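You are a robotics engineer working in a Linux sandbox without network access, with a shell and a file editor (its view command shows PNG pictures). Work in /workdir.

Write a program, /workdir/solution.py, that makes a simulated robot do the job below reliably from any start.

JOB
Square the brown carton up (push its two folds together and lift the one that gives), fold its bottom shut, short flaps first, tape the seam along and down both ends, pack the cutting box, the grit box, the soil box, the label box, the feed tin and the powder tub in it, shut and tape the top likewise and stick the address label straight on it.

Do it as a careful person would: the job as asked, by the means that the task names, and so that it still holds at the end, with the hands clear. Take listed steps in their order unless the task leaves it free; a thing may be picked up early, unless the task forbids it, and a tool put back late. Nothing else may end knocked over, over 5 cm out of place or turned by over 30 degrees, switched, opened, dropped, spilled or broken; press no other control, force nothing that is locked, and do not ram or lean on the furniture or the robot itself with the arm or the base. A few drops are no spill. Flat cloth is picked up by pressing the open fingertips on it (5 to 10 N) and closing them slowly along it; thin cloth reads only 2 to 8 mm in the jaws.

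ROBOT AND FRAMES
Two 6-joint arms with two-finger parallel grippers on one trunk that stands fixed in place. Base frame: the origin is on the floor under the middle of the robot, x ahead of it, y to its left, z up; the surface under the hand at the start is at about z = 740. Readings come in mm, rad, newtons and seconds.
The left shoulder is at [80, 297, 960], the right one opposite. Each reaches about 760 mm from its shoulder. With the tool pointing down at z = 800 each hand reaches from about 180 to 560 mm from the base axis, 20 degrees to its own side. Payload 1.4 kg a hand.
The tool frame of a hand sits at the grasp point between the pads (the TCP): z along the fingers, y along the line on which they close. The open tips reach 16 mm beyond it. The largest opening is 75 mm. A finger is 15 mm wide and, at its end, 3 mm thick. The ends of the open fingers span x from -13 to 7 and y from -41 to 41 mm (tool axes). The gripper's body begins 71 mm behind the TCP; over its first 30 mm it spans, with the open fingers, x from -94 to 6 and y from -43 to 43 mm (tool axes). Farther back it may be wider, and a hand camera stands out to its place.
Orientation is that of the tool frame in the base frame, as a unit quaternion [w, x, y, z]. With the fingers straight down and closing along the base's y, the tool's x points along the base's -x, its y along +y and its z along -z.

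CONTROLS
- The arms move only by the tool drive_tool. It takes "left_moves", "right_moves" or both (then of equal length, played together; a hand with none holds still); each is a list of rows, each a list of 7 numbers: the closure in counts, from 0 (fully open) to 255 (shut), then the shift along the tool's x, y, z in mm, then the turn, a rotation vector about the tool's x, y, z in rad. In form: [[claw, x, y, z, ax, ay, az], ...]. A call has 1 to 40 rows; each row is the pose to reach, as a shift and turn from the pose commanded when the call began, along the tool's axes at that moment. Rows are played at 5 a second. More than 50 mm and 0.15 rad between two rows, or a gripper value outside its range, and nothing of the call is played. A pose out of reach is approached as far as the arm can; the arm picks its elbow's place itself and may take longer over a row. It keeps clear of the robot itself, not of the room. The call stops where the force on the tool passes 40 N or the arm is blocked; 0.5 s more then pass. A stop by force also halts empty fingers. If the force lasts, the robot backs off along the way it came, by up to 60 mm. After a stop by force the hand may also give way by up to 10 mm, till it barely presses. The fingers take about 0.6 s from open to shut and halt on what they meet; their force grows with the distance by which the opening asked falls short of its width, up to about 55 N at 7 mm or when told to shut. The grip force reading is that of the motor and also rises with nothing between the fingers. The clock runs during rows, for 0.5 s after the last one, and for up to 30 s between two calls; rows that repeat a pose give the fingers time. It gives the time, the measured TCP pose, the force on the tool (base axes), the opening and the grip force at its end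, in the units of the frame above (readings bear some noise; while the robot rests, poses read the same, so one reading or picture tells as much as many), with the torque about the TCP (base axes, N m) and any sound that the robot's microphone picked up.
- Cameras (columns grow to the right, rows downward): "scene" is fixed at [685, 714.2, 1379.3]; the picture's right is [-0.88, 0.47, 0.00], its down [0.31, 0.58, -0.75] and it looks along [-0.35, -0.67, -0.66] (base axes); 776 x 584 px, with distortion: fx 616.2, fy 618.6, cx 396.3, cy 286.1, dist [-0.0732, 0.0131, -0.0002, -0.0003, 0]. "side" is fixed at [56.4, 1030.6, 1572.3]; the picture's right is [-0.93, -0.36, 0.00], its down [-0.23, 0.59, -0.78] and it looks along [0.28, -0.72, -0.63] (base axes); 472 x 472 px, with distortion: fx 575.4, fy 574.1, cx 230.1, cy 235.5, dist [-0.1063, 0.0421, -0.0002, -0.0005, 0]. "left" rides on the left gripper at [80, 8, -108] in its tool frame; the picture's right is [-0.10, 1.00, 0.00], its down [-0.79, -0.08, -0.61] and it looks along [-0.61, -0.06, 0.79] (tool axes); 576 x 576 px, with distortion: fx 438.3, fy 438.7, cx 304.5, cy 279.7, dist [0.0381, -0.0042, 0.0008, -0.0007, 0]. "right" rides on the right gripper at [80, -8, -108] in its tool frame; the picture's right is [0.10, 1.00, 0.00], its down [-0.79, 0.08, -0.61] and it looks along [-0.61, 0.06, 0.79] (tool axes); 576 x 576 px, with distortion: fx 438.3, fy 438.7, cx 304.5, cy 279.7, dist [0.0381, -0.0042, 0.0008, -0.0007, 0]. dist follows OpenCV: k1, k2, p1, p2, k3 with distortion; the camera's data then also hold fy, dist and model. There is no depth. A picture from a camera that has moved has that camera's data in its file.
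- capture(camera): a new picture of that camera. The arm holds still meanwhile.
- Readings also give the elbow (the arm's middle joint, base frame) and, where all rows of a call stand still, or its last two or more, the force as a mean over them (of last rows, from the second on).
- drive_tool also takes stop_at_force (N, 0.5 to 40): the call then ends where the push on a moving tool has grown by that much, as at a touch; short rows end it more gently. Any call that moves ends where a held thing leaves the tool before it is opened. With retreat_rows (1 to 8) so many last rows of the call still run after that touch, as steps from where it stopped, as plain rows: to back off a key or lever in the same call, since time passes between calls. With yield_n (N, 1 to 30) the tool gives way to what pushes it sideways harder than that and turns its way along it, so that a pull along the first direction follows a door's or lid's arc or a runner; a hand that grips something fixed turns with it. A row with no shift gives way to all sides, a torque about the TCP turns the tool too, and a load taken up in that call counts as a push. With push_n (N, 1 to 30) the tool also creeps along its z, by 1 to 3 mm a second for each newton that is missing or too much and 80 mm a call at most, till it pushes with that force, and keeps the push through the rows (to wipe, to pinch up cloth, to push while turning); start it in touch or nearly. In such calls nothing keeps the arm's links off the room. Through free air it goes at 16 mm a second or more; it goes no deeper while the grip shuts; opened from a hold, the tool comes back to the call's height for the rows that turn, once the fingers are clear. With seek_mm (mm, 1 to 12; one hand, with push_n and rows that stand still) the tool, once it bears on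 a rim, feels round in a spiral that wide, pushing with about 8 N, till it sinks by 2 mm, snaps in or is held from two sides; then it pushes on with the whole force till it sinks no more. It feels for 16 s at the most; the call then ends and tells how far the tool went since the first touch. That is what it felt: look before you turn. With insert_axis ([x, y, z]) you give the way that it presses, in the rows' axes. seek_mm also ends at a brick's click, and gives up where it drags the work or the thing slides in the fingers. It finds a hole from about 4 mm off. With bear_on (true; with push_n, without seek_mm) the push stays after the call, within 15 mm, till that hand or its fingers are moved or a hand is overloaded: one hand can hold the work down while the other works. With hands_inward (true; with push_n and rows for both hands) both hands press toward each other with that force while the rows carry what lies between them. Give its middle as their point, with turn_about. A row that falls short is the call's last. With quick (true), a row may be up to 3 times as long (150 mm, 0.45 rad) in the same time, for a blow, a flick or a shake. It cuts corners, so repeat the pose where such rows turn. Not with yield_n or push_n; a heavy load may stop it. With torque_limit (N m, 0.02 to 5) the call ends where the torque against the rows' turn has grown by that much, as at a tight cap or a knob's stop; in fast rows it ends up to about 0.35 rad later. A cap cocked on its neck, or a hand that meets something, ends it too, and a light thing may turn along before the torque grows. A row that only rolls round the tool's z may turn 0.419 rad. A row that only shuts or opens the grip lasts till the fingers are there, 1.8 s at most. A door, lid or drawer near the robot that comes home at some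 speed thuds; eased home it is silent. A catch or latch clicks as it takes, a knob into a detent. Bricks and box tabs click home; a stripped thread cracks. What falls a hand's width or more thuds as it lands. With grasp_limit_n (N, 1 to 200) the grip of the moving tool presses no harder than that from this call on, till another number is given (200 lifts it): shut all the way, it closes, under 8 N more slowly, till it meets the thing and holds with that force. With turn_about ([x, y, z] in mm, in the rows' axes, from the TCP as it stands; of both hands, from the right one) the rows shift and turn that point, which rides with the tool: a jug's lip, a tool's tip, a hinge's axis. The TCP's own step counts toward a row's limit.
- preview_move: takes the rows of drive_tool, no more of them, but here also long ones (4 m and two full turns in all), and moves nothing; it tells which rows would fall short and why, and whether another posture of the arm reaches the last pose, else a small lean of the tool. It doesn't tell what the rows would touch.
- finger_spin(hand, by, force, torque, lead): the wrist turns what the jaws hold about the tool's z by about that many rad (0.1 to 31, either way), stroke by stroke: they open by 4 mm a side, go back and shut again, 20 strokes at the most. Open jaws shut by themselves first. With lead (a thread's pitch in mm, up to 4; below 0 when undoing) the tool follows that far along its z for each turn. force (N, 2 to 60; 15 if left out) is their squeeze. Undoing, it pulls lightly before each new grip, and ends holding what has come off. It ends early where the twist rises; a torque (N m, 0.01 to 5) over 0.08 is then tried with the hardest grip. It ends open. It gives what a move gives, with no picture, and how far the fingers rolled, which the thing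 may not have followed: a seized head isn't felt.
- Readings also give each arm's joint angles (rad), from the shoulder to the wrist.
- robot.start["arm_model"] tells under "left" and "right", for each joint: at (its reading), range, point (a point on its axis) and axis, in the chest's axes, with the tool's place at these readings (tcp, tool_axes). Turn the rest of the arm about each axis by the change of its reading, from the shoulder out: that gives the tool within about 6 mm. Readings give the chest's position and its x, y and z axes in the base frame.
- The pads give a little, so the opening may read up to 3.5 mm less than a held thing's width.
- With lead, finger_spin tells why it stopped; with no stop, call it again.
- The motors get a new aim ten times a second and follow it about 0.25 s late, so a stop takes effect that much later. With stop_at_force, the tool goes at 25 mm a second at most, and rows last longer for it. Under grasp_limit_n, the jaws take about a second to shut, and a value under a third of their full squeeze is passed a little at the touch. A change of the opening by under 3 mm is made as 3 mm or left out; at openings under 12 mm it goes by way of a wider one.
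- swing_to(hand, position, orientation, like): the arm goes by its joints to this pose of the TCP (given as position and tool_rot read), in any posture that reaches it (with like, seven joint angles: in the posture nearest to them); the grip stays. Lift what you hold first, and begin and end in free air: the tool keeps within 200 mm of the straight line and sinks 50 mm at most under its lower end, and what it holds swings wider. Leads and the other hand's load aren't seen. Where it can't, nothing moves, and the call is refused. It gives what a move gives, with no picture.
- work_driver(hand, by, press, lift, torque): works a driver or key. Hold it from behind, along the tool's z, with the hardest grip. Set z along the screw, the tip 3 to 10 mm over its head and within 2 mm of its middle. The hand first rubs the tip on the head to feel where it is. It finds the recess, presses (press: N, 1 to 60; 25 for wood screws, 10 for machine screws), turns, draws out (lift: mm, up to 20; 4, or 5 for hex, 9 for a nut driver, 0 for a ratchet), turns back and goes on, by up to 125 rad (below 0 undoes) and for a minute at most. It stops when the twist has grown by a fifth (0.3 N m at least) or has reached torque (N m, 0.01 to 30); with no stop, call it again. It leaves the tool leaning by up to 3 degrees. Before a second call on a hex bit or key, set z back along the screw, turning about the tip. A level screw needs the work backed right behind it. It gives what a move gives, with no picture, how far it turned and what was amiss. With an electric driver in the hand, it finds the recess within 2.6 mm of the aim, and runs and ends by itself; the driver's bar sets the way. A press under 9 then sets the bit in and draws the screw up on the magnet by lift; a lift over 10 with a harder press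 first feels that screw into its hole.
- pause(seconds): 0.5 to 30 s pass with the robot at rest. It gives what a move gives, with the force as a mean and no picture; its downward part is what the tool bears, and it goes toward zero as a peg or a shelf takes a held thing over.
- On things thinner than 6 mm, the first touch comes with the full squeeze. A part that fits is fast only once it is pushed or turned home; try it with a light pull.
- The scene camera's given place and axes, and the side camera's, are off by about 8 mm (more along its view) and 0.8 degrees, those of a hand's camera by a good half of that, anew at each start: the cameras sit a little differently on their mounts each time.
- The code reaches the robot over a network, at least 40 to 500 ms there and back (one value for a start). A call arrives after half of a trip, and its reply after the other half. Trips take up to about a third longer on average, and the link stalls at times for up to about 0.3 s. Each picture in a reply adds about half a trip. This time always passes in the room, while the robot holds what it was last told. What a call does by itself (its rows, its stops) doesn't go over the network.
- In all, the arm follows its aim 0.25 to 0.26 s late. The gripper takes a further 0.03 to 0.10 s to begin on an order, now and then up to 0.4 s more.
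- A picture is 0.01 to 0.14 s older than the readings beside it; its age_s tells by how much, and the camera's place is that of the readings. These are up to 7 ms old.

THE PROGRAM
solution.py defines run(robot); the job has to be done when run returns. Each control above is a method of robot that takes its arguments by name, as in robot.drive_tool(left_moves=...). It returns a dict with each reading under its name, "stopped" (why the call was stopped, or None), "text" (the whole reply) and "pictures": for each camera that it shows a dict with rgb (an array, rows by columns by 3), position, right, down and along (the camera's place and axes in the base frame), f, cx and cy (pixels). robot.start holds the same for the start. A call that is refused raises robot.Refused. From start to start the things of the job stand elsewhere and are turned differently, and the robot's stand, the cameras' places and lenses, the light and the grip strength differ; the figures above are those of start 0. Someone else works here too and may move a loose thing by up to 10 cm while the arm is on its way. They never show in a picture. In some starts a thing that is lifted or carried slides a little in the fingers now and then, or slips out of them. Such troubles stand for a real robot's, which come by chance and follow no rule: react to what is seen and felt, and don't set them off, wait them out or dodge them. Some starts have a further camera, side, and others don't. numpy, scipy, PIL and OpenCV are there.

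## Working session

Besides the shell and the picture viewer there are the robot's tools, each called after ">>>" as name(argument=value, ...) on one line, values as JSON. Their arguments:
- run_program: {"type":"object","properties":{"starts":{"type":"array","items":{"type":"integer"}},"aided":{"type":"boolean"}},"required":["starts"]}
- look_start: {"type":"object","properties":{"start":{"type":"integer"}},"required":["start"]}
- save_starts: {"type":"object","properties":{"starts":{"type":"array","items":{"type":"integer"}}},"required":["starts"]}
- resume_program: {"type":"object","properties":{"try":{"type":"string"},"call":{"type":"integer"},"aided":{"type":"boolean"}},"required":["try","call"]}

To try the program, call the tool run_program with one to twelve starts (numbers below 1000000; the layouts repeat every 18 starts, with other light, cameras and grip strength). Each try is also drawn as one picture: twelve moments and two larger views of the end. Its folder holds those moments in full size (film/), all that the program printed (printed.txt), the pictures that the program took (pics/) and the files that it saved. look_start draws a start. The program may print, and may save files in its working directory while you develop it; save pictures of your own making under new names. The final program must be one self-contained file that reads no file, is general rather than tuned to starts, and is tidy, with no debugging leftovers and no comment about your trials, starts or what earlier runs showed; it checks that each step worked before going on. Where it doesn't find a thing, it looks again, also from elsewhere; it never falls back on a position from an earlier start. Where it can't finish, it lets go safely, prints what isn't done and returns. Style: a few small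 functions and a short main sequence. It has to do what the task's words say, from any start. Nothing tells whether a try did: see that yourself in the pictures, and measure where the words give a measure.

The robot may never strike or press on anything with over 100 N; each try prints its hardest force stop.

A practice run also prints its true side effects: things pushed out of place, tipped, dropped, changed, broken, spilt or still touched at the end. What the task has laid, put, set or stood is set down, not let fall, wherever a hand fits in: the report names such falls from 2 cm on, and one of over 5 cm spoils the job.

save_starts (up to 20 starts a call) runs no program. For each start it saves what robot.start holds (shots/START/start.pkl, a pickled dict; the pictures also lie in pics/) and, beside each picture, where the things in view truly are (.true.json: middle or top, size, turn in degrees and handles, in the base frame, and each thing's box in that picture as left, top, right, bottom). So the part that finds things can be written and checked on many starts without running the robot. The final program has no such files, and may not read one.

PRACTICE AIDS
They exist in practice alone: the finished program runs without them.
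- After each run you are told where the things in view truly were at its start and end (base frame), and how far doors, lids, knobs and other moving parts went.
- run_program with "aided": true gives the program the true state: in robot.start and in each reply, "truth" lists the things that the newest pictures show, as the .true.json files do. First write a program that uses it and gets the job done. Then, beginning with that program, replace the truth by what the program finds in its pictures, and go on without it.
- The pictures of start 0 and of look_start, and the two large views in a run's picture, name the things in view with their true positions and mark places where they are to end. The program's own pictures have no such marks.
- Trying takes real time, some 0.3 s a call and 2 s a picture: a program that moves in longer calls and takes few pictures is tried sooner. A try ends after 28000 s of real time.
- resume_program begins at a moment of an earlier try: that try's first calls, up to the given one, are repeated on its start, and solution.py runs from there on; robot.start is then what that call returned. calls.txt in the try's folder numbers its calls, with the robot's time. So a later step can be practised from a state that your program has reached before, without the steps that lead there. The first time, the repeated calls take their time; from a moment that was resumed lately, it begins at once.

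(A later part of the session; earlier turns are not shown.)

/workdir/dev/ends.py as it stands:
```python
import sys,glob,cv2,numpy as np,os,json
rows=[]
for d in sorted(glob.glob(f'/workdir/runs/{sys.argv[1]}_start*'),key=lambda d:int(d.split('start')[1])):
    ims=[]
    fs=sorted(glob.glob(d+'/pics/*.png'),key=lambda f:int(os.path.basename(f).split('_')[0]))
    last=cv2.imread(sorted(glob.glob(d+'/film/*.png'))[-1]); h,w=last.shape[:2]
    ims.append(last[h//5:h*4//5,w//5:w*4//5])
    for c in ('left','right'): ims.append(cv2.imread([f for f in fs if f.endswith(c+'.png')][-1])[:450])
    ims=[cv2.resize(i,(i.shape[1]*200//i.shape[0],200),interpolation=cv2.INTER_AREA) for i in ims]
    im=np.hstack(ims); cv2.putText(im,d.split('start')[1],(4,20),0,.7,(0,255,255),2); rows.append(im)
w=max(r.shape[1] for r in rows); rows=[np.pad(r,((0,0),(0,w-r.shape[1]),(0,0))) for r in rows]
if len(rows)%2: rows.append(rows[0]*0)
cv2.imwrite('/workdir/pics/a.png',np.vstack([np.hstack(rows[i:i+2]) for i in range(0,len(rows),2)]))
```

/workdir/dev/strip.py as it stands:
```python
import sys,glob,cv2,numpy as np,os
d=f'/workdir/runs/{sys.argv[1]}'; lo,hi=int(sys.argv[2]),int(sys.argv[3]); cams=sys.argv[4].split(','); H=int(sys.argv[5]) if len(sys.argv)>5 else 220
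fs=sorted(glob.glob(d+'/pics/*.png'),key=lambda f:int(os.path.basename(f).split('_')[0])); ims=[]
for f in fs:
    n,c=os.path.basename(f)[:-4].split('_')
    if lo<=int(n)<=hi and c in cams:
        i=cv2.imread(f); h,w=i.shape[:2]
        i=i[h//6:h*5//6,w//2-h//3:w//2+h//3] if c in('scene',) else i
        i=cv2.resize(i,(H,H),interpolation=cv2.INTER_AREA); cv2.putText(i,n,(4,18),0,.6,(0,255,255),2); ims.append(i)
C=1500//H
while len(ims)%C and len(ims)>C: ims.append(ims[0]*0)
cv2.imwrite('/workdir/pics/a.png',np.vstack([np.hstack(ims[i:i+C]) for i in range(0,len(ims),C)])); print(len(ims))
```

>>> run_program(starts=[89,90,91,92,103,106], aided=true)

```text
start 89: the program ran to its end; ended at 1578 s after 775 calls; force stops 0; side effects: none; picture: runs/175_start89/film.png
truly, at the start (base frame, mm): brown carton middle [415.0, 95.0, 742.0], turned -90.0 degrees; cutting box middle [236.0, 433.0, 760.0], turned -103.0 degrees; brown carton inside top [370.0, 96.0, 828.0], turned -90.0 degrees; grit box middle [309.0, 307.0, 759.0], turned -97.0 degrees; soil box middle [366.0, 438.0, 760.0], turned 56.0 degrees; label box middle [417.0, 323.0, 752.0], turned 128.0 degrees; feed tin middle [512.0, 347.0, 759.0], turned -120.0 degrees; powder tub middle [513.0, 461.0, 760.0], turned 161.0 degrees; address label middle [667.0, -128.0, 815.0], turned -83.0 degrees; brown carton back bottom flap middle [320.0, -74.0, 752.0], turned to 0.0 degrees (shut 90.0, open 0.0); brown carton front bottom flap middle [321.0, 96.0, 742.0], turned to 0.0 degrees (shut 90.0, open 0.0); brown carton left bottom flap middle [325.0, 131.0, 749.0], turned to 0.0 degrees (shut 90.0, open 0.0); brown carton back wall middle [414.0, -74.0, 752.0], turned to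 178.0 degrees (shut 90.0, open 0.0); brown carton left wall middle [415.0, 131.0, 749.0], turned to 2.0 degrees (shut 90.0, open 0.0); brown carton back top flap middle [508.0, -75.0, 752.0], turned to 0.0 degrees (shut 90.0, open 0.0); brown carton front top flap middle [509.0, 95.0, 742.0], turned to 0.0 degrees (shut 90.0, open 0.0)
truly, at the end (base frame, mm): brown carton middle [475.0, 91.0, 792.0], turned -76.0 degrees; cutting box middle [330.0, 84.0, 766.0], turned 104.0 degrees; grit box middle [434.0, 101.0, 765.0], turned -75.0 degrees; soil box middle [369.0, -9.0, 767.0], turned -78.0 degrees; label box middle [381.0, 87.0, 758.0], turned 102.0 degrees; feed tin middle [452.0, 34.0, 766.0], turned 169.0 degrees; powder tub middle [431.0, -12.0, 767.0], turned 64.0 degrees; address label middle [430.0, 86.0, 845.0], turned 15.0 degrees; brown carton left top flap middle [370.0, 149.0, 839.0], turned to 90.0 degrees (shut 90.0, open 0.0); brown carton left wall middle [361.0, 191.0, 792.0], turned to 91.9 degrees (shut 90.0, open 0.0); green tape gun middle [395.0, -307.0, 769.0], turned 16.0 degrees; brown carton back top flap middle [347.0, 65.0, 843.0], turned to 90.0 degrees (shut 90.0, open 0.0); brown carton front top flap middle [433.0, 81.0, 843.0], turned to 90.2 degrees (shut 90.0, open 0.0); brown carton left bottom flap middle [370.0, 149.0, 745.0], turned to 89.7 degrees (shut 90.0, open 0.0); brown carton back wall middle [306.0, 54.0, 792.0], turned to 88.1 degrees (shut 90.0, open 0.0); brown carton right wall middle [420.0, -45.0, 792.0], turned to 91.9 degrees (shut 90.0, open 0.0)
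truly, parts that move: brown carton back bottom flap turns from 90 (shut) to 0 (open) degrees: 0 at the start, -0.4 to 90.4 on the way, 90 at the end; brown carton front bottom flap turns from 90 (shut) to 0 (open) degrees: 0 at the start, -0.8 to 90.3 on the way, 90 at the end; brown carton left bottom flap turns from 90 (shut) to 0 (open) degrees: 0 at the start, 0 to 157 on the way, 89.7 at the end; brown carton back wall turns from 90 (shut) to 0 (open) degrees: 178 at the start, 45 to 178 on the way, 88.1 at the end; brown carton left wall turns from 90 (shut) to 0 (open) degrees: 2 at the start, 2 to 135 on the way, 91.9 at the end; brown carton back top flap turns from 90 (shut) to 0 (open) degrees: 0 at the start, -0.1 to 90.3 on the way, 90 at the end; brown carton front top flap turns from 90 (shut) to 0 (open) degrees: 0 at the start, 0 to 90.3 on the way, 90.2 at the end; brown carton right bottom flap turns from 90 (shut) to 0 (open) degrees: -0 at the start, -0 to 150.1 on the way, 89.7 at the end

start 90: the program ran to its end; ended at 1235 s after 641 calls; force stops 1, the hardest at 40 N; side effects: none; picture: runs/175_start90/film.png
truly, at the start (base frame, mm): brown carton middle [429.0, 21.0, 742.0], turned -90.0 degrees; cutting box middle [272.0, 385.0, 760.0], turned 95.0 degrees; brown carton inside top [384.0, 21.0, 828.0], turned -90.0 degrees; grit box middle [316.0, 240.0, 759.0], turned 174.0 degrees; soil box middle [412.0, 363.0, 760.0], turned -18.0 degrees; label box middle [443.0, 209.0, 752.0], turned 26.0 degrees; feed tin middle [526.0, 367.0, 759.0], turned 14.0 degrees; powder tub middle [561.0, 184.0, 760.0], turned 93.0 degrees; address label middle [611.0, -191.0, 815.0], turned -98.0 degrees; brown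 carton front bottom flap middle [335.0, 22.0, 742.0], turned to 0.0 degrees (shut 90.0, open 0.0); brown carton left bottom flap middle [339.0, 57.0, 749.0], turned to 0.0 degrees (shut 90.0, open 0.0); brown carton back bottom flap middle [334.0, -148.0, 752.0], turned to 0.0 degrees (shut 90.0, open 0.0); brown carton left wall middle [429.0, 56.0, 749.0], turned to 2.0 degrees (shut 90.0, open 0.0); brown carton right bottom flap middle [338.0, -183.0, 745.0], turned to -0.0 degrees (shut 90.0, open 0.0); brown carton back wall middle [428.0, -149.0, 752.0], turned to 178.0 degrees (shut 90.0, open 0.0); brown carton right wall middle [428.0, -184.0, 745.0], turned to 2.0 degrees (shut 90.0, open 0.0)
truly, at the end (base frame, mm): brown carton middle [459.0, 79.0, 792.0], turned -85.0 degrees; cutting box middle [315.0, 107.0, 767.0], turned 100.0 degrees; brown carton inside top [372.0, 71.0, 748.0], turned -85.0 degrees; grit box middle [422.0, 99.0, 775.0], turned 93.0 degrees; soil box middle [340.0, 5.0, 767.0], turned -90.0 degrees; label box middle [372.0, 107.0, 759.0], turned -94.0 degrees; feed tin middle [428.0, 26.0, 766.0], turned -151.0 degrees; powder tub middle [397.0, -21.0, 767.0], turned 50.0 degrees; address label middle [413.0, 75.0, 845.0], turned 7.0 degrees; brown carton left top flap middle [365.0, 150.0, 839.0], turned to 89.8 degrees (shut 90.0, open 0.0); brown carton left wall middle [361.0, 193.0, 792.0], turned to 90.6 degrees (shut 90.0, open 0.0); green tape gun middle [392.0, -444.0, 769.0], turned 20.0 degrees; brown carton back top flap middle [329.0, 69.0, 843.0], turned to 89.9 degrees (shut 90.0, open 0.0); brown carton front top flap middle [416.0, 75.0, 843.0], turned to 90.1 degrees (shut 90.0, open 0.0); brown carton back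 wall middle [286.0, 65.0, 792.0], turned to 89.4 degrees (shut 90.0, open 0.0); brown carton left bottom flap middle [365.0, 150.0, 745.0], turned to 89.7 degrees (shut 90.0, open 0.0)
truly, parts that move: brown carton front bottom flap turns from 90 (shut) to 0 (open) degrees: 0 at the start, -7 to 90.6 on the way, 90 at the end; brown carton left bottom flap turns from 90 (shut) to 0 (open) degrees: 0 at the start, 0 to 158.5 on the way, 89.7 at the end; brown carton back bottom flap turns from 90 (shut) to 0 (open) degrees: 0 at the start, -4.8 to 90.5 on the way, 90 at the end; brown carton left wall turns from 90 (shut) to 0 (open) degrees: 2 at the start, 2 to 101.2 on the way, 90.6 at the end; brown carton right bottom flap turns from 90 (shut) to 0 (open) degrees: -0 at the start, -0 to 152.7 on the way, 89.7 at the end; brown carton back wall turns from 90 (shut) to 0 (open) degrees: 178 at the start, 45 to 178 on the way, 89.4 at the end; brown carton right wall turns from 90 (shut) to 0 (open) degrees: 2 at the start, 2 to 135 on the way, 90.6 at the end; brown carton back top flap turns from 90 (shut) to 0 (open) degrees: 0 at the start, 0 to 90.3 on the way, 89.9 at the end

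start 91: the program ran to its end; ended at 1376 s after 671 calls; force stops 0; side effects: none; picture: runs/175_start91/film.png
truly, at the start (base frame, mm): brown carton middle [340.0, 21.0, 742.0], turned -86.0 degrees; cutting box middle [280.0, 230.0, 760.0], turned -137.0 degrees; brown carton inside top [295.0, 18.0, 828.0], turned -86.0 degrees; grit box middle [399.0, 218.0, 759.0], turned 176.0 degrees; soil box middle [258.0, 367.0, 760.0], turned 91.0 degrees; label box middle [406.0, 402.0, 752.0], turned 10.0 degrees; feed tin middle [525.0, 59.0, 759.0], turned 119.0 degrees; powder tub middle [551.0, -21.0, 760.0], turned -118.0 degrees; address label middle [698.0, -201.0, 815.0], turned -100.0 degrees; green tape gun middle [505.0, -372.0, 769.0], turned 2.0 degrees; brown carton right bottom flap middle [263.0, -190.0, 745.0], turned to -0.0 degrees (shut 90.0, open 0.0); brown carton right wall middle [353.0, -184.0, 745.0], turned to 2.0 degrees (shut 90.0, open 0.0); brown carton back bottom flap middle [257.0, -155.0, 752.0], turned to 0.0 degrees (shut 90.0, open 0.0); brown carton back wall middle [350.0, -149.0, 752.0], turned to 178.0 degrees (shut 90.0, open 0.0); brown carton left wall middle [337.0, 56.0, 749.0], turned to 2.0 degrees (shut 90.0, open 0.0); brown carton right top flap middle [442.0, -178.0, 745.0], turned to -0.0 degrees (shut 90.0, open 0.0)
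truly, at the end (base frame, mm): brown carton middle [467.0, 3.0, 792.0], turned -93.0 degrees; cutting box middle [323.0, 46.0, 767.0], turned 87.0 degrees; brown carton inside top [380.0, 8.0, 748.0], turned -93.0 degrees; grit box middle [430.0, 28.0, 765.0], turned 86.0 degrees; soil box middle [323.0, -54.0, 767.0], turned -96.0 degrees; label box middle [378.0, 31.0, 758.0], turned -91.0 degrees; feed tin middle [427.0, -41.0, 766.0], turned 127.0 degrees; powder tub middle [389.0, -82.0, 767.0], turned -70.0 degrees; address label middle [421.0, 10.0, 845.0], turned 0.0 degrees; brown carton left top flap middle [384.0, 87.0, 839.0], turned to 90.0 degrees (shut 90.0, open 0.0); brown carton left wall middle [387.0, 130.0, 792.0], turned to 90.0 degrees (shut 90.0, open 0.0); brown carton right top flap middle [376.0, -70.0, 839.0], turned to 90.0 degrees (shut 90.0, open 0.0); brown carton right wall middle [373.0, -114.0, 792.0], turned to 90.0 degrees (shut 90.0, open 0.0); brown carton back top flap middle [337.0, 11.0, 843.0], turned to 89.9 degrees (shut 90.0, open 0.0); green tape gun middle [506.0, -369.0, 769.0], turned 3.0 degrees; brown carton back wall middle [293.0, 13.0, 792.0], turned to 90.0 degrees (shut 90.0, open 0.0)
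truly, parts that move: brown carton right bottom flap turns from 90 (shut) to 0 (open) degrees: -0 at the start, -0 to 147 on the way, 89.7 at the end; brown carton right wall turns from 90 (shut) to 0 (open) degrees: 2 at the start, 2 to 135 on the way, 90 at the end; brown carton back bottom flap turns from 90 (shut) to 0 (open) degrees: 0 at the start, -1.5 to 90.4 on the way, 90 at the end; brown carton back wall turns from 90 (shut) to 0 (open) degrees: 178 at the start, 45 to 178 on the way, 90 at the end; brown carton left wall turns from 90 (shut) to 0 (open) degrees: 2 at the start, 2 to 99.3 on the way, 90 at the end; brown carton right top flap turns from 90 (shut) to 0 (open) degrees: -0 at the start, -1.3 to 123.8 on the way, 90 at the end; brown carton back top flap turns from 90 (shut) to 0 (open) degrees: 0 at the start, -0.1 to 90.3 on the way, 89.9 at the end; brown carton front bottom flap turns from 90 (shut) to 0 (open) degrees: 0 at the start, -1.8 to 90.4 on the way, 90 at the end

start 92: the program ran to its end; ended at 1230 s after 602 calls; force stops 0; side effects: none; picture: runs/175_start92/film.png
truly, at the start (base frame, mm): brown carton middle [325.0, -85.0, 742.0], turned -90.0 degrees; cutting box middle [264.0, 311.0, 760.0], turned -105.0 degrees; brown carton inside top [280.0, -85.0, 828.0], turned -90.0 degrees; grit box middle [262.0, 190.0, 759.0], turned -96.0 degrees; soil box middle [526.0, 287.0, 760.0], turned 19.0 degrees; label box middle [384.0, 205.0, 752.0], turned 173.0 degrees; feed tin middle [393.0, 319.0, 759.0], turned 40.0 degrees; powder tub middle [513.0, 77.0, 760.0], turned 65.0 degrees; address label middle [550.0, -310.0, 815.0], turned -90.0 degrees; brown carton left bottom flap middle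 [235.0, -50.0, 749.0], turned to 0.0 degrees (shut 90.0, open 0.0); brown carton left wall middle [325.0, -50.0, 749.0], turned to 2.0 degrees (shut 90.0, open 0.0); brown carton front bottom flap middle [231.0, -85.0, 742.0], turned to 0.0 degrees (shut 90.0, open 0.0); brown carton left top flap middle [415.0, -50.0, 749.0], turned to 0.0 degrees (shut 90.0, open 0.0); brown carton front top flap middle [419.0, -85.0, 742.0], turned to 0.0 degrees (shut 90.0, open 0.0); brown carton back bottom flap middle [231.0, -255.0, 752.0], turned to 0.0 degrees (shut 90.0, open 0.0); brown carton back wall middle [325.0, -255.0, 752.0], turned to 178.0 degrees (shut 90.0, open 0.0)
truly, at the end (base frame, mm): brown carton middle [469.0, 36.0, 792.0], turned -82.0 degrees; cutting box middle [327.0, 50.0, 767.0], turned 103.0 degrees; brown carton inside top [383.0, 24.0, 748.0], turned -82.0 degrees; grit box middle [425.0, 54.0, 765.0], turned -80.0 degrees; soil box middle [346.0, -50.0, 767.0], turned -86.0 degrees; label box middle [371.0, 50.0, 758.0], turned 102.0 degrees; feed tin middle [438.0, -14.0, 766.0], turned -43.0 degrees; powder tub middle [409.0, -63.0, 767.0], turned 2.0 degrees; address label middle [424.0, 32.0, 846.0], turned 8.0 degrees; brown carton left top flap middle [371.0, 105.0, 839.0], turned to 89.9 degrees (shut 90.0, open 0.0); brown carton left wall middle [367.0, 148.0, 792.0], turned to 92.1 degrees (shut 90.0, open 0.0); green tape gun middle [360.0, -510.0, 769.0], turned 10.0 degrees; brown carton right top flap middle [394.0, -51.0, 839.0], turned to 89.9 degrees (shut 90.0, open 0.0); brown carton right wall middle [398.0, -94.0, 792.0], turned to 92.1 degrees (shut 90.0, open 0.0); brown carton back top flap middle [339.0, 25.0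, 843.0], turned to 89.9 degrees (shut 90.0, open 0.0); brown carton left bottom flap middle [371.0, 105.0, 745.0], turned to 89.7 degrees (shut 90.0, open 0.0)
truly, parts that move: brown carton left bottom flap turns from 90 (shut) to 0 (open) degrees: 0 at the start, 0 to 153.7 on the way, 89.7 at the end; brown carton left wall turns from 90 (shut) to 0 (open) degrees: 2 at the start, 2 to 135 on the way, 92.1 at the end; brown carton front bottom flap turns from 90 (shut) to 0 (open) degrees: 0 at the start, -2 to 90.3 on the way, 90 at the end; brown carton left top flap turns from 90 (shut) to 0 (open) degrees: 0 at the start, -0.2 to 125.6 on the way, 89.9 at the end; brown carton front top flap turns from 90 (shut) to 0 (open) degrees: 0 at the start, 0 to 90.3 on the way, 90.2 at the end; brown carton back bottom flap turns from 90 (shut) to 0 (open) degrees: 0 at the start, -1.5 to 90.3 on the way, 90 at the end; brown carton back wall turns from 90 (shut) to 0 (open) degrees: 178 at the start, 45 to 178 on the way, 87.9 at the end; brown carton back top flap turns from 90 (shut) to 0 (open) degrees: 0 at the start, 0 to 90.3 on the way, 89.9 at the end

start 103: the program ran to its end; ended at 1686 s after 841 calls; force stops 0; side effects: none; picture: runs/175_start103/film.png
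truly, at the start (base frame, mm): brown carton middle [525.0, -135.0, 742.0], turned -90.0 degrees; cutting box middle [449.0, 236.0, 760.0], turned 109.0 degrees; brown carton inside top [480.0, -135.0, 828.0], turned -90.0 degrees; grit box middle [453.0, 90.0, 759.0], turned 177.0 degrees; soil box middle [636.0, 256.0, 760.0], turned 85.0 degrees; label box middle [370.0, 52.0, 752.0], turned -86.0 degrees; feed tin middle [598.0, 145.0, 759.0], turned -66.0 degrees; powder tub middle [729.0, 236.0, 760.0], turned 57.0 degrees; address label middle [750.0, -360.0, 815.0], turned -90.0 degrees; brown carton left bottom flap middle [435.0, -100.0, 749.0], turned to 0.0 degrees (shut 90.0, open 0.0); brown carton front bottom flap middle [431.0, -135.0, 742.0], turned to 0.0 degrees (shut 90.0, open 0.0); brown carton back bottom flap middle [431.0, -305.0, 752.0], turned to 0.0 degrees (shut 90.0, open 0.0); brown carton left wall middle [525.0, -100.0, 749.0], turned to 2.0 degrees (shut 90.0, open 0.0); brown carton right bottom flap middle [435.0, -340.0, 745.0], turned to -0.0 degrees (shut 90.0, open 0.0); brown carton back wall middle [525.0, -305.0, 752.0], turned to 178.0 degrees (shut 90.0, open 0.0); brown carton left top flap middle [615.0, -100.0, 749.0], turned to 0.0 degrees (shut 90.0, open 0.0)
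truly, at the end (base frame, mm): brown carton middle [540.0, 38.0, 792.0], turned -82.0 degrees; cutting box middle [399.0, 54.0, 767.0], turned 102.0 degrees; brown carton inside top [454.0, 27.0, 748.0], turned -82.0 degrees; grit box middle [503.0, 57.0, 765.0], turned 97.0 degrees; soil box middle [416.0, -49.0, 767.0], turned 94.0 degrees; label box middle [449.0, 63.0, 759.0], turned -85.0 degrees; feed tin middle [512.0, -12.0, 766.0], turned -38.0 degrees; powder tub middle [481.0, -65.0, 767.0], turned 15.0 degrees; address label middle [494.0, 38.0, 846.0], turned 9.0 degrees; brown carton left top flap middle [443.0, 107.0, 839.0], turned to 89.7 degrees (shut 90.0, open 0.0); brown carton left wall middle [438.0, 150.0, 792.0], turned to 91.2 degrees (shut 90.0, open 0.0); brown carton back top flap middle [410.0, 25.0, 843.0], turned to 89.9 degrees (shut 90.0, open 0.0); brown carton right top flap middle [465.0, -49.0, 839.0], turned to 89.7 degrees (shut 90.0, open 0.0); brown carton right wall middle [470.0, -92.0, 792.0], turned to 91.2 degrees (shut 90.0, open 0.0); brown carton back wall middle [368.0, 19.0, 792.0], turned to 88.8 degrees (shut 90.0, open 0.0); brown carton left bottom flap middle [443.0, 107.0, 745.0], turned to 89.7 degrees (shut 90.0, open 0.0)
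truly, parts that move: brown carton left bottom flap turns from 90 (shut) to 0 (open) degrees: 0 at the start, 0 to 160.1 on the way, 89.7 at the end; brown carton front bottom flap turns from 90 (shut) to 0 (open) degrees: 0 at the start, -1.7 to 90.4 on the way, 90 at the end; brown carton back bottom flap turns from 90 (shut) to 0 (open) degrees: 0 at the start, -1.5 to 90.4 on the way, 90 at the end; brown carton left wall turns from 90 (shut) to 0 (open) degrees: 2 at the start, 2 to 101 on the way, 91.2 at the end; brown carton right bottom flap turns from 90 (shut) to 0 (open) degrees: -0 at the start, -0.1 to 153.8 on the way, 89.7 at the end; brown carton back wall turns from 90 (shut) to 0 (open) degrees: 178 at the start, 45 to 178 on the way, 88.8 at the end; brown carton left top flap turns from 90 (shut) to 0 (open) degrees: 0 at the start, -1.5 to 125.9 on the way, 89.7 at the end; brown carton right wall turns from 90 (shut) to 0 (open) degrees: 2 at the start, 2 to 135 on the way, 91.2 at the end

start 106: the program ran to its end; ended at 1520 s after 739 calls; force stops 0; side effects: grit box was let fall 2 cm into its place; picture: runs/175_start106/film.png
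truly, at the start (base frame, mm): brown carton middle [407.0, -55.0, 742.0], turned -95.0 degrees; cutting box middle [327.0, 344.0, 760.0], turned 97.0 degrees; brown carton inside top [362.0, -52.0, 828.0], turned -95.0 degrees; grit box middle [462.0, 359.0, 759.0], turned -156.0 degrees; soil box middle [606.0, 184.0, 760.0], turned -119.0 degrees; label box middle [333.0, 255.0, 752.0], turned -6.0 degrees; feed tin middle [567.0, 306.0, 759.0], turned 162.0 degrees; powder tub middle [623.0, -40.0, 760.0], turned -163.0 degrees; address label middle [650.0, -260.0, 815.0], turned -90.0 degrees; brown carton right bottom flap middle [299.0, -252.0, 745.0], turned to -0.0 degrees (shut 90.0, open 0.0); green tape gun middle [459.0, -461.0, 769.0], turned 10.0 degrees; brown carton right wall middle [389.0, -260.0, 745.0], turned to 2.0 degrees (shut 90.0, open 0.0); brown carton back bottom flap middle [299.0, -217.0, 752.0], turned to 0.0 degrees (shut 90.0, open 0.0); brown carton back wall middle [392.0, -225.0, 752.0], turned to 178.0 degrees (shut 90.0, open 0.0); brown carton left bottom flap middle [320.0, -13.0, 749.0], turned to 0.0 degrees (shut 90.0, open 0.0); brown carton right top flap middle [479.0, -267.0, 745.0], turned to -0.0 degrees (shut 90.0, open 0.0)
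truly, at the end (base frame, mm): brown carton middle [490.0, 28.0, 792.0], turned -85.0 degrees; cutting box middle [343.0, 53.0, 786.0], turned 94.0 degrees; brown carton inside top [404.0, 20.0, 748.0], turned -85.0 degrees; grit box middle [450.0, 49.0, 765.0], turned -78.0 degrees; soil box middle [360.0, -47.0, 767.0], turned 94.0 degrees; label box middle [396.0, 42.0, 758.0], turned -76.0 degrees; feed tin middle [454.0, -20.0, 766.0], turned 74.0 degrees; powder tub middle [425.0, -70.0, 767.0], turned 155.0 degrees; address label middle [444.0, 28.0, 845.0], turned 6.0 degrees; brown carton left top flap middle [396.0, 100.0, 839.0], turned to 89.9 degrees (shut 90.0, open 0.0); brown carton left wall middle [393.0, 143.0, 792.0], turned to 91.0 degrees (shut 90.0, open 0.0); green tape gun middle [459.0, -461.0, 769.0], turned 10.0 degrees; brown carton right top flap middle [411.0, -57.0, 839.0], turned to 89.9 degrees (shut 90.0, open 0.0); brown carton right wall middle [414.0, -100.0, 792.0], turned to 91.0 degrees (shut 90.0, open 0.0); brown carton back top flap middle [360.0, 19.0, 843.0], turned to 89.9 degrees (shut 90.0, open 0.0); brown carton left bottom flap middle [396.0, 100.0, 745.0], turned to 89.7 degrees (shut 90.0, open 0.0)
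truly, parts that move: brown carton right bottom flap turns from 90 (shut) to 0 (open) degrees: -0 at the start, -0 to 154.1 on the way, 89.7 at the end; brown carton right wall turns from 90 (shut) to 0 (open) degrees: 2 at the start, 2 to 93.2 on the way, 91 at the end; brown carton back bottom flap turns from 90 (shut) to 0 (open) degrees: 0 at the start, -0.2 to 90.4 on the way, 90 at the end; brown carton back wall turns from 90 (shut) to 0 (open) degrees: 178 at the start, 45 to 178 on the way, 89 at the end; brown carton left bottom flap turns from 90 (shut) to 0 (open) degrees: 0 at the start, 0 to 157.5 on the way, 89.7 at the end; brown carton right top flap turns from 90 (shut) to 0 (open) degrees: -0 at the start, -0 to 125.3 on the way, 89.9 at the end; brown carton back top flap turns from 90 (shut) to 0 (open) degrees: 0 at the start, 0 to 90.3 on the way, 89.9 at the end; brown carton front bottom flap turns from 90 (shut) to 0 (open) degrees: 0 at the start, -0.3 to 90.4 on the way, 90 at the end
```

```bash
cd /workdir; mkdir -p /tmp/logs175; cp dev/log*.txt /tmp/logs175; python3 dev/show.py | cut -c1-1300; python3 dev/ends.py 175
```

```text
c66 at 384 -136 h85 k2 | guess 46 21 0 r5 | seen 0 0 0 r0 k0 q93/31 
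=== 16--293 ['scene'] 2 near 264 |0@67 |1@102 [ahead 2 2] [ahead 34 -14] [ahead 62 -39] [ahead 3 2] [ahead 34 -3] [ahead 62 -10] [ahead 88 -12] [ahead 100 -13] |2@156 |3@177 |4@197  [T] |5@263 c278 at 375 -68 h115 k92 f[91 90 92 90 0 0 0 1] | guess 37 8 0 r23 | seen 3 1 0 r0 k0 q76/3 |6@296 [powder 315 e-2 6 0 q32/1] feedl:24 cuttl:10 [feel 31 33 33 32 35 36 33 33 33] gritl:12 <473 stopped in row 7 (left hand): the held thing left the tool>
Trouble: something slipped out of the left hand gritl>:16 <540 the right forearm leant on something, up to 6 N> <541 the right forearm leant on something, up to 9 N> |7@551 |8@585 tip:11 c610 at 441 -67 h133 k91 f[90 90 90 90 74 89 90 90] | guess -33 9 0 r6 | seen 2 -1 0 r0 k-0 f[16 1 0 0] q71/2 <650 right hand the arm can't take that pose from this posture> [T] |9@660 |10@693 [label 4 2 1 15 q67] [label 3 -1 1 q56]
DONE  end @739 sim 1520
c81 at 408 7 h89 k2 | guess 22 -122 0 r1 | seen 0 0 0 r0 k0 q90/31 
=== 17-6790 ['scene'] 1 near 200 |0@82 |1@99  |2@142 |3@165 |4@184 [T] |5@252  c267 at 392 -86 h137 k92 f[90 90 92 90 0 0 0 1] | guess 20 36 0 r1 | seen 3 2 0 r0 k0 q76/3 |6@285 powdl>:16 feedl>:19 feedr:12 cuttl:25 [cutting 439 e10 42 2 q24/1] gritl>:14 label:16 [feel 24] |7@556 |8@591 [gun 6 -1 -7 0 55] <648 stopped in row 3 (left hand): the arm was blocked (hand on something outside)> <652 rip, snap, rip> [wall -1 6 snap rip] [strip broke ] [no rip ] [no rip ] [no rip ]
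Trouble: the tape does not catch [T] |9@697 |10@732 [label 3 3 0 12 q62] [label 3 1 1 q65]
DONE  end @775 sim 1578
c66 at 324 -170 h90 k2 | guess 106 55 0 r0 | seen 0 0 0 r0 k0 q90/31 
=== 02-6251 ['scene'] 2 near 197 |0@67 |1@83 |2@117 pinch:44 |3@138 |4@156 [T] |5@225 <244 l-body> |6@262 [cutting 377 e-58 51 -89 q27/1] |7@428 |8@447 router:17 [T] |9@522 |10@555 [label 0 -2 -1 13 q62] [label 0 0 1 q72]
DONE  end @602 sim 1230
c66 at 337 -64 h94 k2 | guess 93 -51 0 r4 | seen 0 0 0 r0 k0 q92/31 
=== 01-1744 ['scene'] 3 near 217 |0@67 |1@117 |2@159 |3@182 |4@201 [T] |5@268 |6@303  cuttl:12 [feel 24 27 24 23 25 27 26 20] gritl:11 |7@477 |8@511 [T] |9@587  |10@621 [label 5 1 -2 13 q53] [label 2 0 3 q61]
DONE  end @671 sim 1376
c66 at 434 -64 h90 k2 | guess -4 -51 0 r0 | seen 0 0 0 r0 k0 q89/31 
=== 00-795 ['scene'] 2 near 239 |0@67 [tape gu 69 e8 9 3 q15/1] |1@90 |2@131 |3@153 |4@172 [tape gu 191 e-6 -3 0 q44/1] <230 stopped in row 2 (right hand): at 40 N> [T] |5@243 |6@279 label:11 soill:11 [feel 22] cuttl:18 gritl:14 [feel 20 20 20 21 19] |7@458 tip:26 |8@477 [tape gu 506 e-6 -4 1 q43/1] [T] |9@558 [tape gu 576 e14 2 -1 q14/1] |10@594 [label 2 3 -1 14 q67] [label -3 0 2 q69]
DONE  end @641 sim 1235
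c66 at 520 -224 h90 k2 | guess -90 109 0 r0 | seen 0 0 0 r0 k0 q88/31 
=== 13-1749 ['scene'] 4 near 346 |0@67 |1@119 [ahead 2 123] c149 at 432 -43 h82 k2 | guess -2 -136 0 r10 | seen -2 -2 2 r0 k2 q80/3  tip:23 [ahead 3 2] [ahead 34 -2] [ahead 62 -9] [ahead 88 -13] [ahead 100 -14] c194 at 432 -191 h78 k90 f[0 0 0 0 0 0 0 0] | guess 10 54 0 r1 | seen 1 0 0 r1 k1 q78/3 |2@195 |3@218 |4@237 [gun 3 -2 -7 0 57] [T] |5@305 tip:27 c323 at 429 -64 h138 k92 f[91 90 94 90 0 0 0 1] | guess 3 4 0 r0 | seen 4 3 0 r0 k1 q82/3 |6@341  cuttl:10 [cutting 425 e-14 34 0 q32/1] cuttl>:15 cuttl:10 powdl:13 soill>:16 [grip soil box 60/54] <515 stopped in row 3 (left hand): the held thing left the tool>
Trouble: something slipped out of the left hand soill>:16 [grip soil box 60/54] <537 stopped in row 3 (left hand): the held thing left the tool>
Trouble: something slipped out of the left hand soill>:16 [feel 25 23 20 20 20 19 20 21 22] [soil bo 585 e15 -5 4 q18/1] [soil bo 588 e-3 9 0 q27/2] gritl>:25 gritl:13 |7@649 |8@685 tip:17 [T] |9@759 |10@794 [label 3 1 -1 11 q54] [label 5 -2 1 q65]
DONE  end @841 sim 1686
```

View /workdir/pics/a.png

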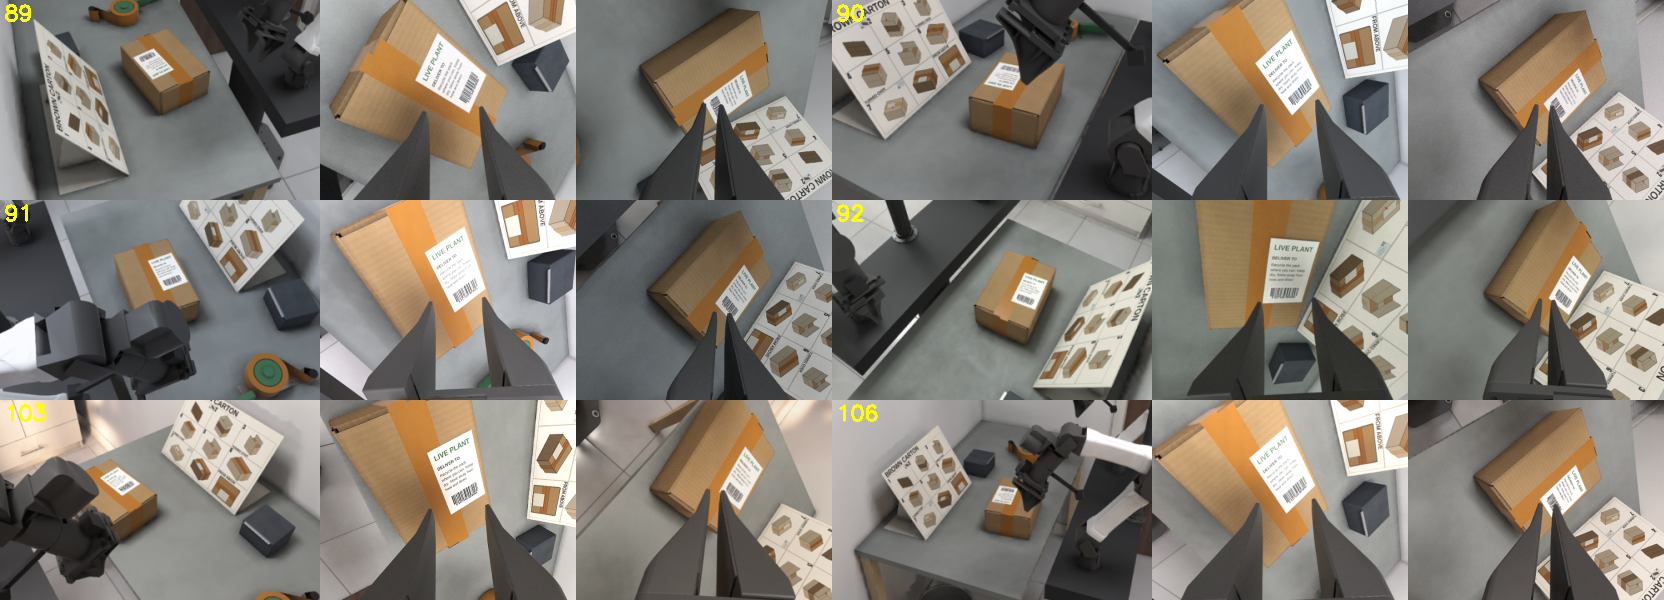

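```bash
cd /workdir; for d in /tmp/logs16[6-9] /tmp/logs17*; do echo $d $(ls $d | wc -l) feel-episodes $(cat $d/*.txt | sed 's/\] \[feel//g' | grep -o '\[feel[^]]*\]' | wc -l) long $(cat $d/*.txt | sed 's/\] \[feel//g' | grep -o '\[feel[^]]*\]' | awk 'NF>8' | wc -l) came $(cat $d/*.txt | grep -o 'came along' | wc -l); done; f=$(grep -l '=== 17' /tmp/logs175/*); sed -n '/8 seal/,/9 put/p' $f | cut -c1-1200; ls runs/175_start89/pics | grep png | awk -F_ '$1>640 && $1<790' | tr '\n' ' '
```

```text
/tmp/logs166 6 feel-episodes 1 long 1 came 0
/tmp/logs167 6 feel-episodes 4 long 3 came 0
/tmp/logs168 6 feel-episodes 2 long 2 came 0
/tmp/logs170 6 feel-episodes 1 long 1 came 0
/tmp/logs171 6 feel-episodes 2 long 2 came 0
/tmp/logs175 6 feel-episodes 5 long 2 came 0
8 seal @591
    c616(414 -52 h135 k92 f90 90 90 85) [tape gu 618 e-4 -1 0 q40/1] [gun 6 -1 -7 0 55] [gun 0 0 0 -1 79] [wall 0] roll:33(136 -57 48) roll:1(-45 0 78) <648 stopped in row 3 (left hand): the arm was blocked (hand on something outside)> <652 rip, snap, rip> [wall -1 6 snap rip] <656 snap> [strip broke ] [gun -3 0 0 -3 58] [wall 1] [no rip ] [wall 2] [no rip ] [wall 3] [no rip ]
Trouble: the tape does not catch
    c694 [tape 99 99 99 99 99 99 99 99]
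9 put_gun_back @697
653_right.png 654_scene.png 656_right.png 663_right.png 666_right.png 698_right.png 730_left.png 732_right.png 733_scene.png 735_right.png 749_left.png 751_right.png 752_scene.png 754_right.png 769_right.png 770_scene.png 773_right.png 774_scene.png 785_left.png 786_scene.png 
```

```bash
cd /workdir; python3 dev/strip.py 175_start89 690 760 scene,left,right 370; sed -n 640,660p runs/175_start89/calls.txt | tr '\n' ';'
```

```text
12
640 1323.5 s drive_tool;641 1326.0 s drive_tool;642 1328.4 s drive_tool;643 1330.3 s drive_tool;644 1332.0 s drive_tool;645 1333.2 s drive_tool;646 1334.4 s drive_tool;647 1335.9 s drive_tool;648 1337.6 s drive_tool;649 1338.5 s swing_to;650 1339.3 s swing_to;651 1341.0 s drive_tool;652 1342.6 s drive_tool;653 1343.8 s drive_tool;654 1346.5 s drive_tool;655 1347.7 s drive_tool;656 1350.7 s drive_tool;657 1354.7 s drive_tool;658 1358.1 s drive_tool;659 1358.3 s capture;660 1362.2 s drive_tool;
```

View /workdir/pics/a.png

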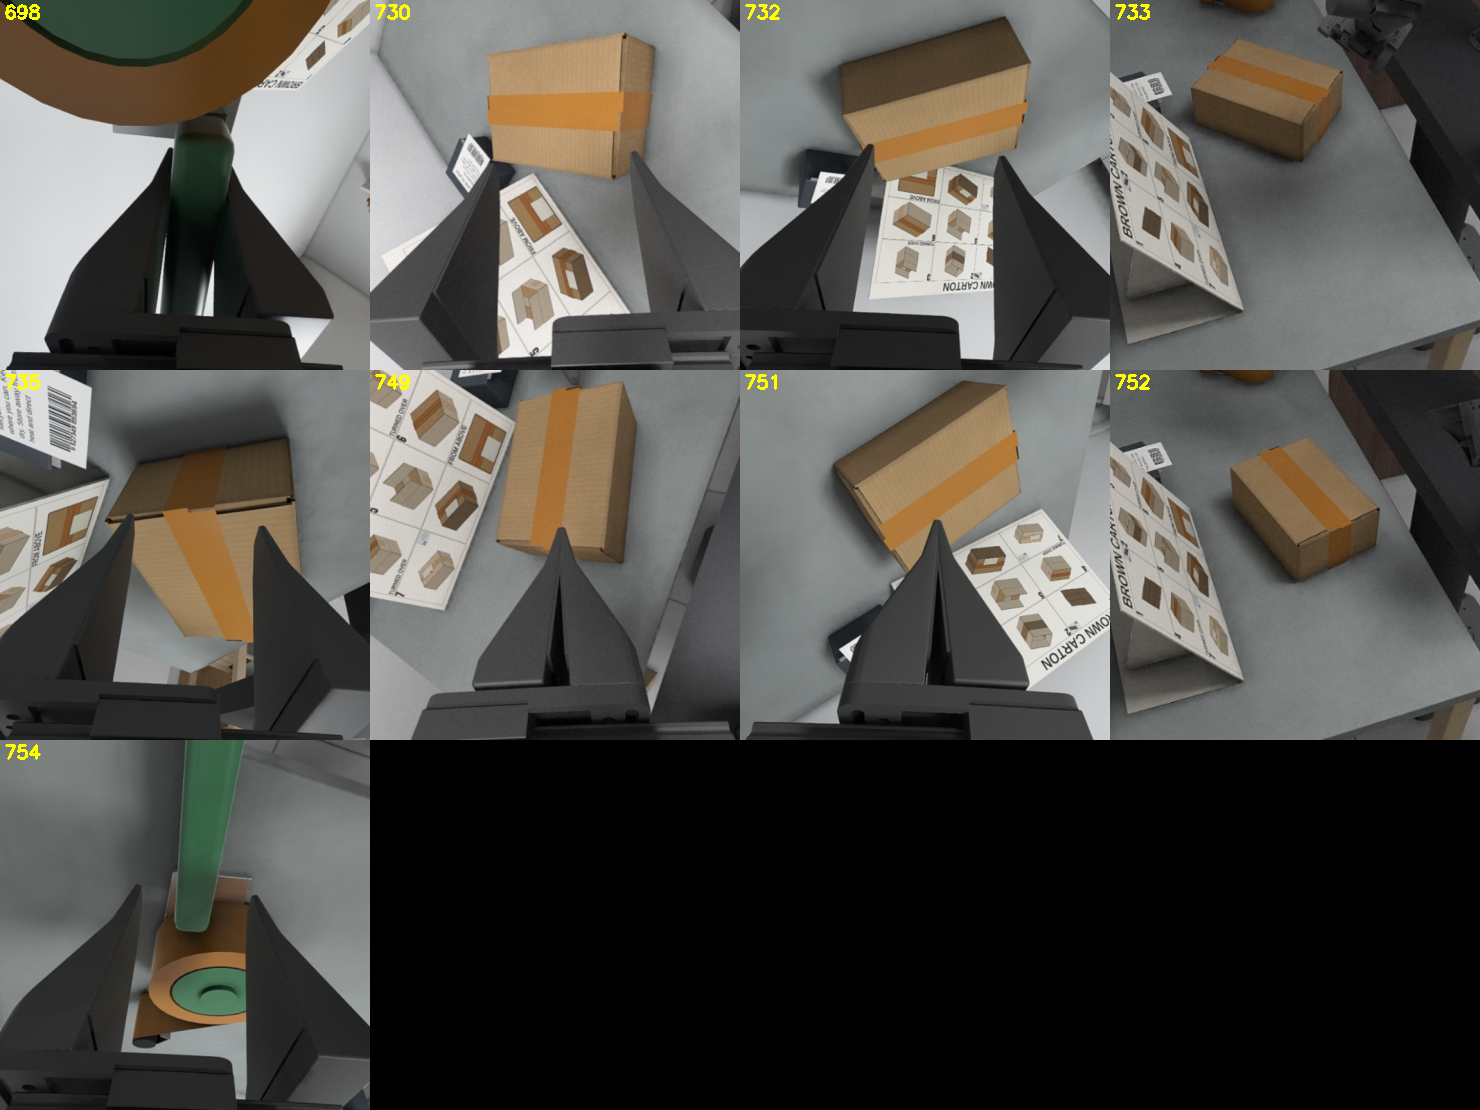

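```bash
cd /workdir; ls -d /tmp/logs* | tr '\n' ' '; grep -h -o '.\{0,160\}strip broke.\{0,200\}' /tmp/logs*/*.txt | cut -c1-380; cat runs/169_start74/printed.txt; grep -c . /dev/null; grep -h -o '<[0-9]* stopped[^>]*blocked[^>]*>.\{0,60\}' /tmp/logs1[67]*/*.txt | cut -c1-170
```

```text
/tmp/logs143 /tmp/logs153 /tmp/logs159 /tmp/logs165 /tmp/logs166 /tmp/logs167 /tmp/logs168 /tmp/logs170 /tmp/logs171 /tmp/logs175     [gun 3 -1 -6 0 67] [gun 2 0 0 1 76] [wall 3] roll:0(136 -57 42) roll:2(-60 0 78) [wall -46 64 rip] [strip broke ] <465 snap> [gun 0 0 0 0 68] [wall 3] roll:0(136 -57 42) roll:2(-60 0 78) [wall -2 48 rip] [strip broke ] <496 snap> [gun 0 0 0 1 74] [wall 3] roll:0(136 -57 42) roll:2(-60 0 78) [wall -45 64 rip] [
strip broke ]
    [tape gu 182 e3 0 0 q44/1] [gun 1 -1 -4 0 55] [gun 2 0 0 0 65] [wall 2] roll:51(136 -57 48) roll:2(-60 0 78) [wall 3 49 rip] [strip broke ] <218 snap> [gun 3 0 0 1 66] [wall 1] [no rip ] [wall 11] [no rip ] [wall 31]
topped in row 10 (left hand): the arm was blocked (hand on something outside)> [wall 1] roll:28(136 -57 48) roll:0(-40 0 65) <677 snap> [wall -86 68 rip snap] [strip broke ] [gun -1 0 0 2 76] [astray left 15 -2 17 4] <692 stopped in row 10 (left hand): the arm was blocked (hand on something outside)> [wall 55]
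 48) roll:1(-45 0 78) <648 stopped in row 3 (left hand): the arm was blocked (hand on something outside)> <652 rip, snap, rip> [wall -1 6 snap rip] <656 snap> [strip broke ] [gun -3 0 0 -3 58] [wall 1] [no rip ] [wall 2] [no rip ] [wall 3] [no rip ]
Trouble: a long flap is not down
Trouble: the tape does not catch
0
<773 stopped in row 3 (left hand): the arm was blocked (hand on something outside)>
<637 stopped in row 20 (left hand): the arm was blocked (hand on something outside)> c645(397 -70 h142 k91 f89 72 89 75) [tape gu 647 e-1 -3 0 q
<656 stopped in row 10 (left hand): the arm was blocked (hand on something outside)> [wall 1] roll:28(136 -57 48) roll:0(-40 0 65) <677 snap> [w
<692 stopped in row 10 (left hand): the arm was blocked (hand on something outside)> [wall 55]
<550 stopped in row 40 (right hand): the arm was blocked> <554 right hand joint 3 at its end (1 is at the shoulder)> 
<557 stopped in row 8 (right hand): the arm was blocked> <561 stopped in row 10 (right hand): the arm was blocked>
<635 stopped in row 3 (left hand): the arm was blocked (hand on something outside)>
<630 stopped in row 3 (left hand): the arm was blocked (hand on something outside)> roll:7(136 -57 48) roll:0(-40 0 65) [wall 4 12 rip] <656 sn
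<648 stopped in row 3 (left hand): the arm was blocked (hand on something outside)> <652 rip, snap, rip> [wall -1 6 snap rip] <656 snap> [strip
```

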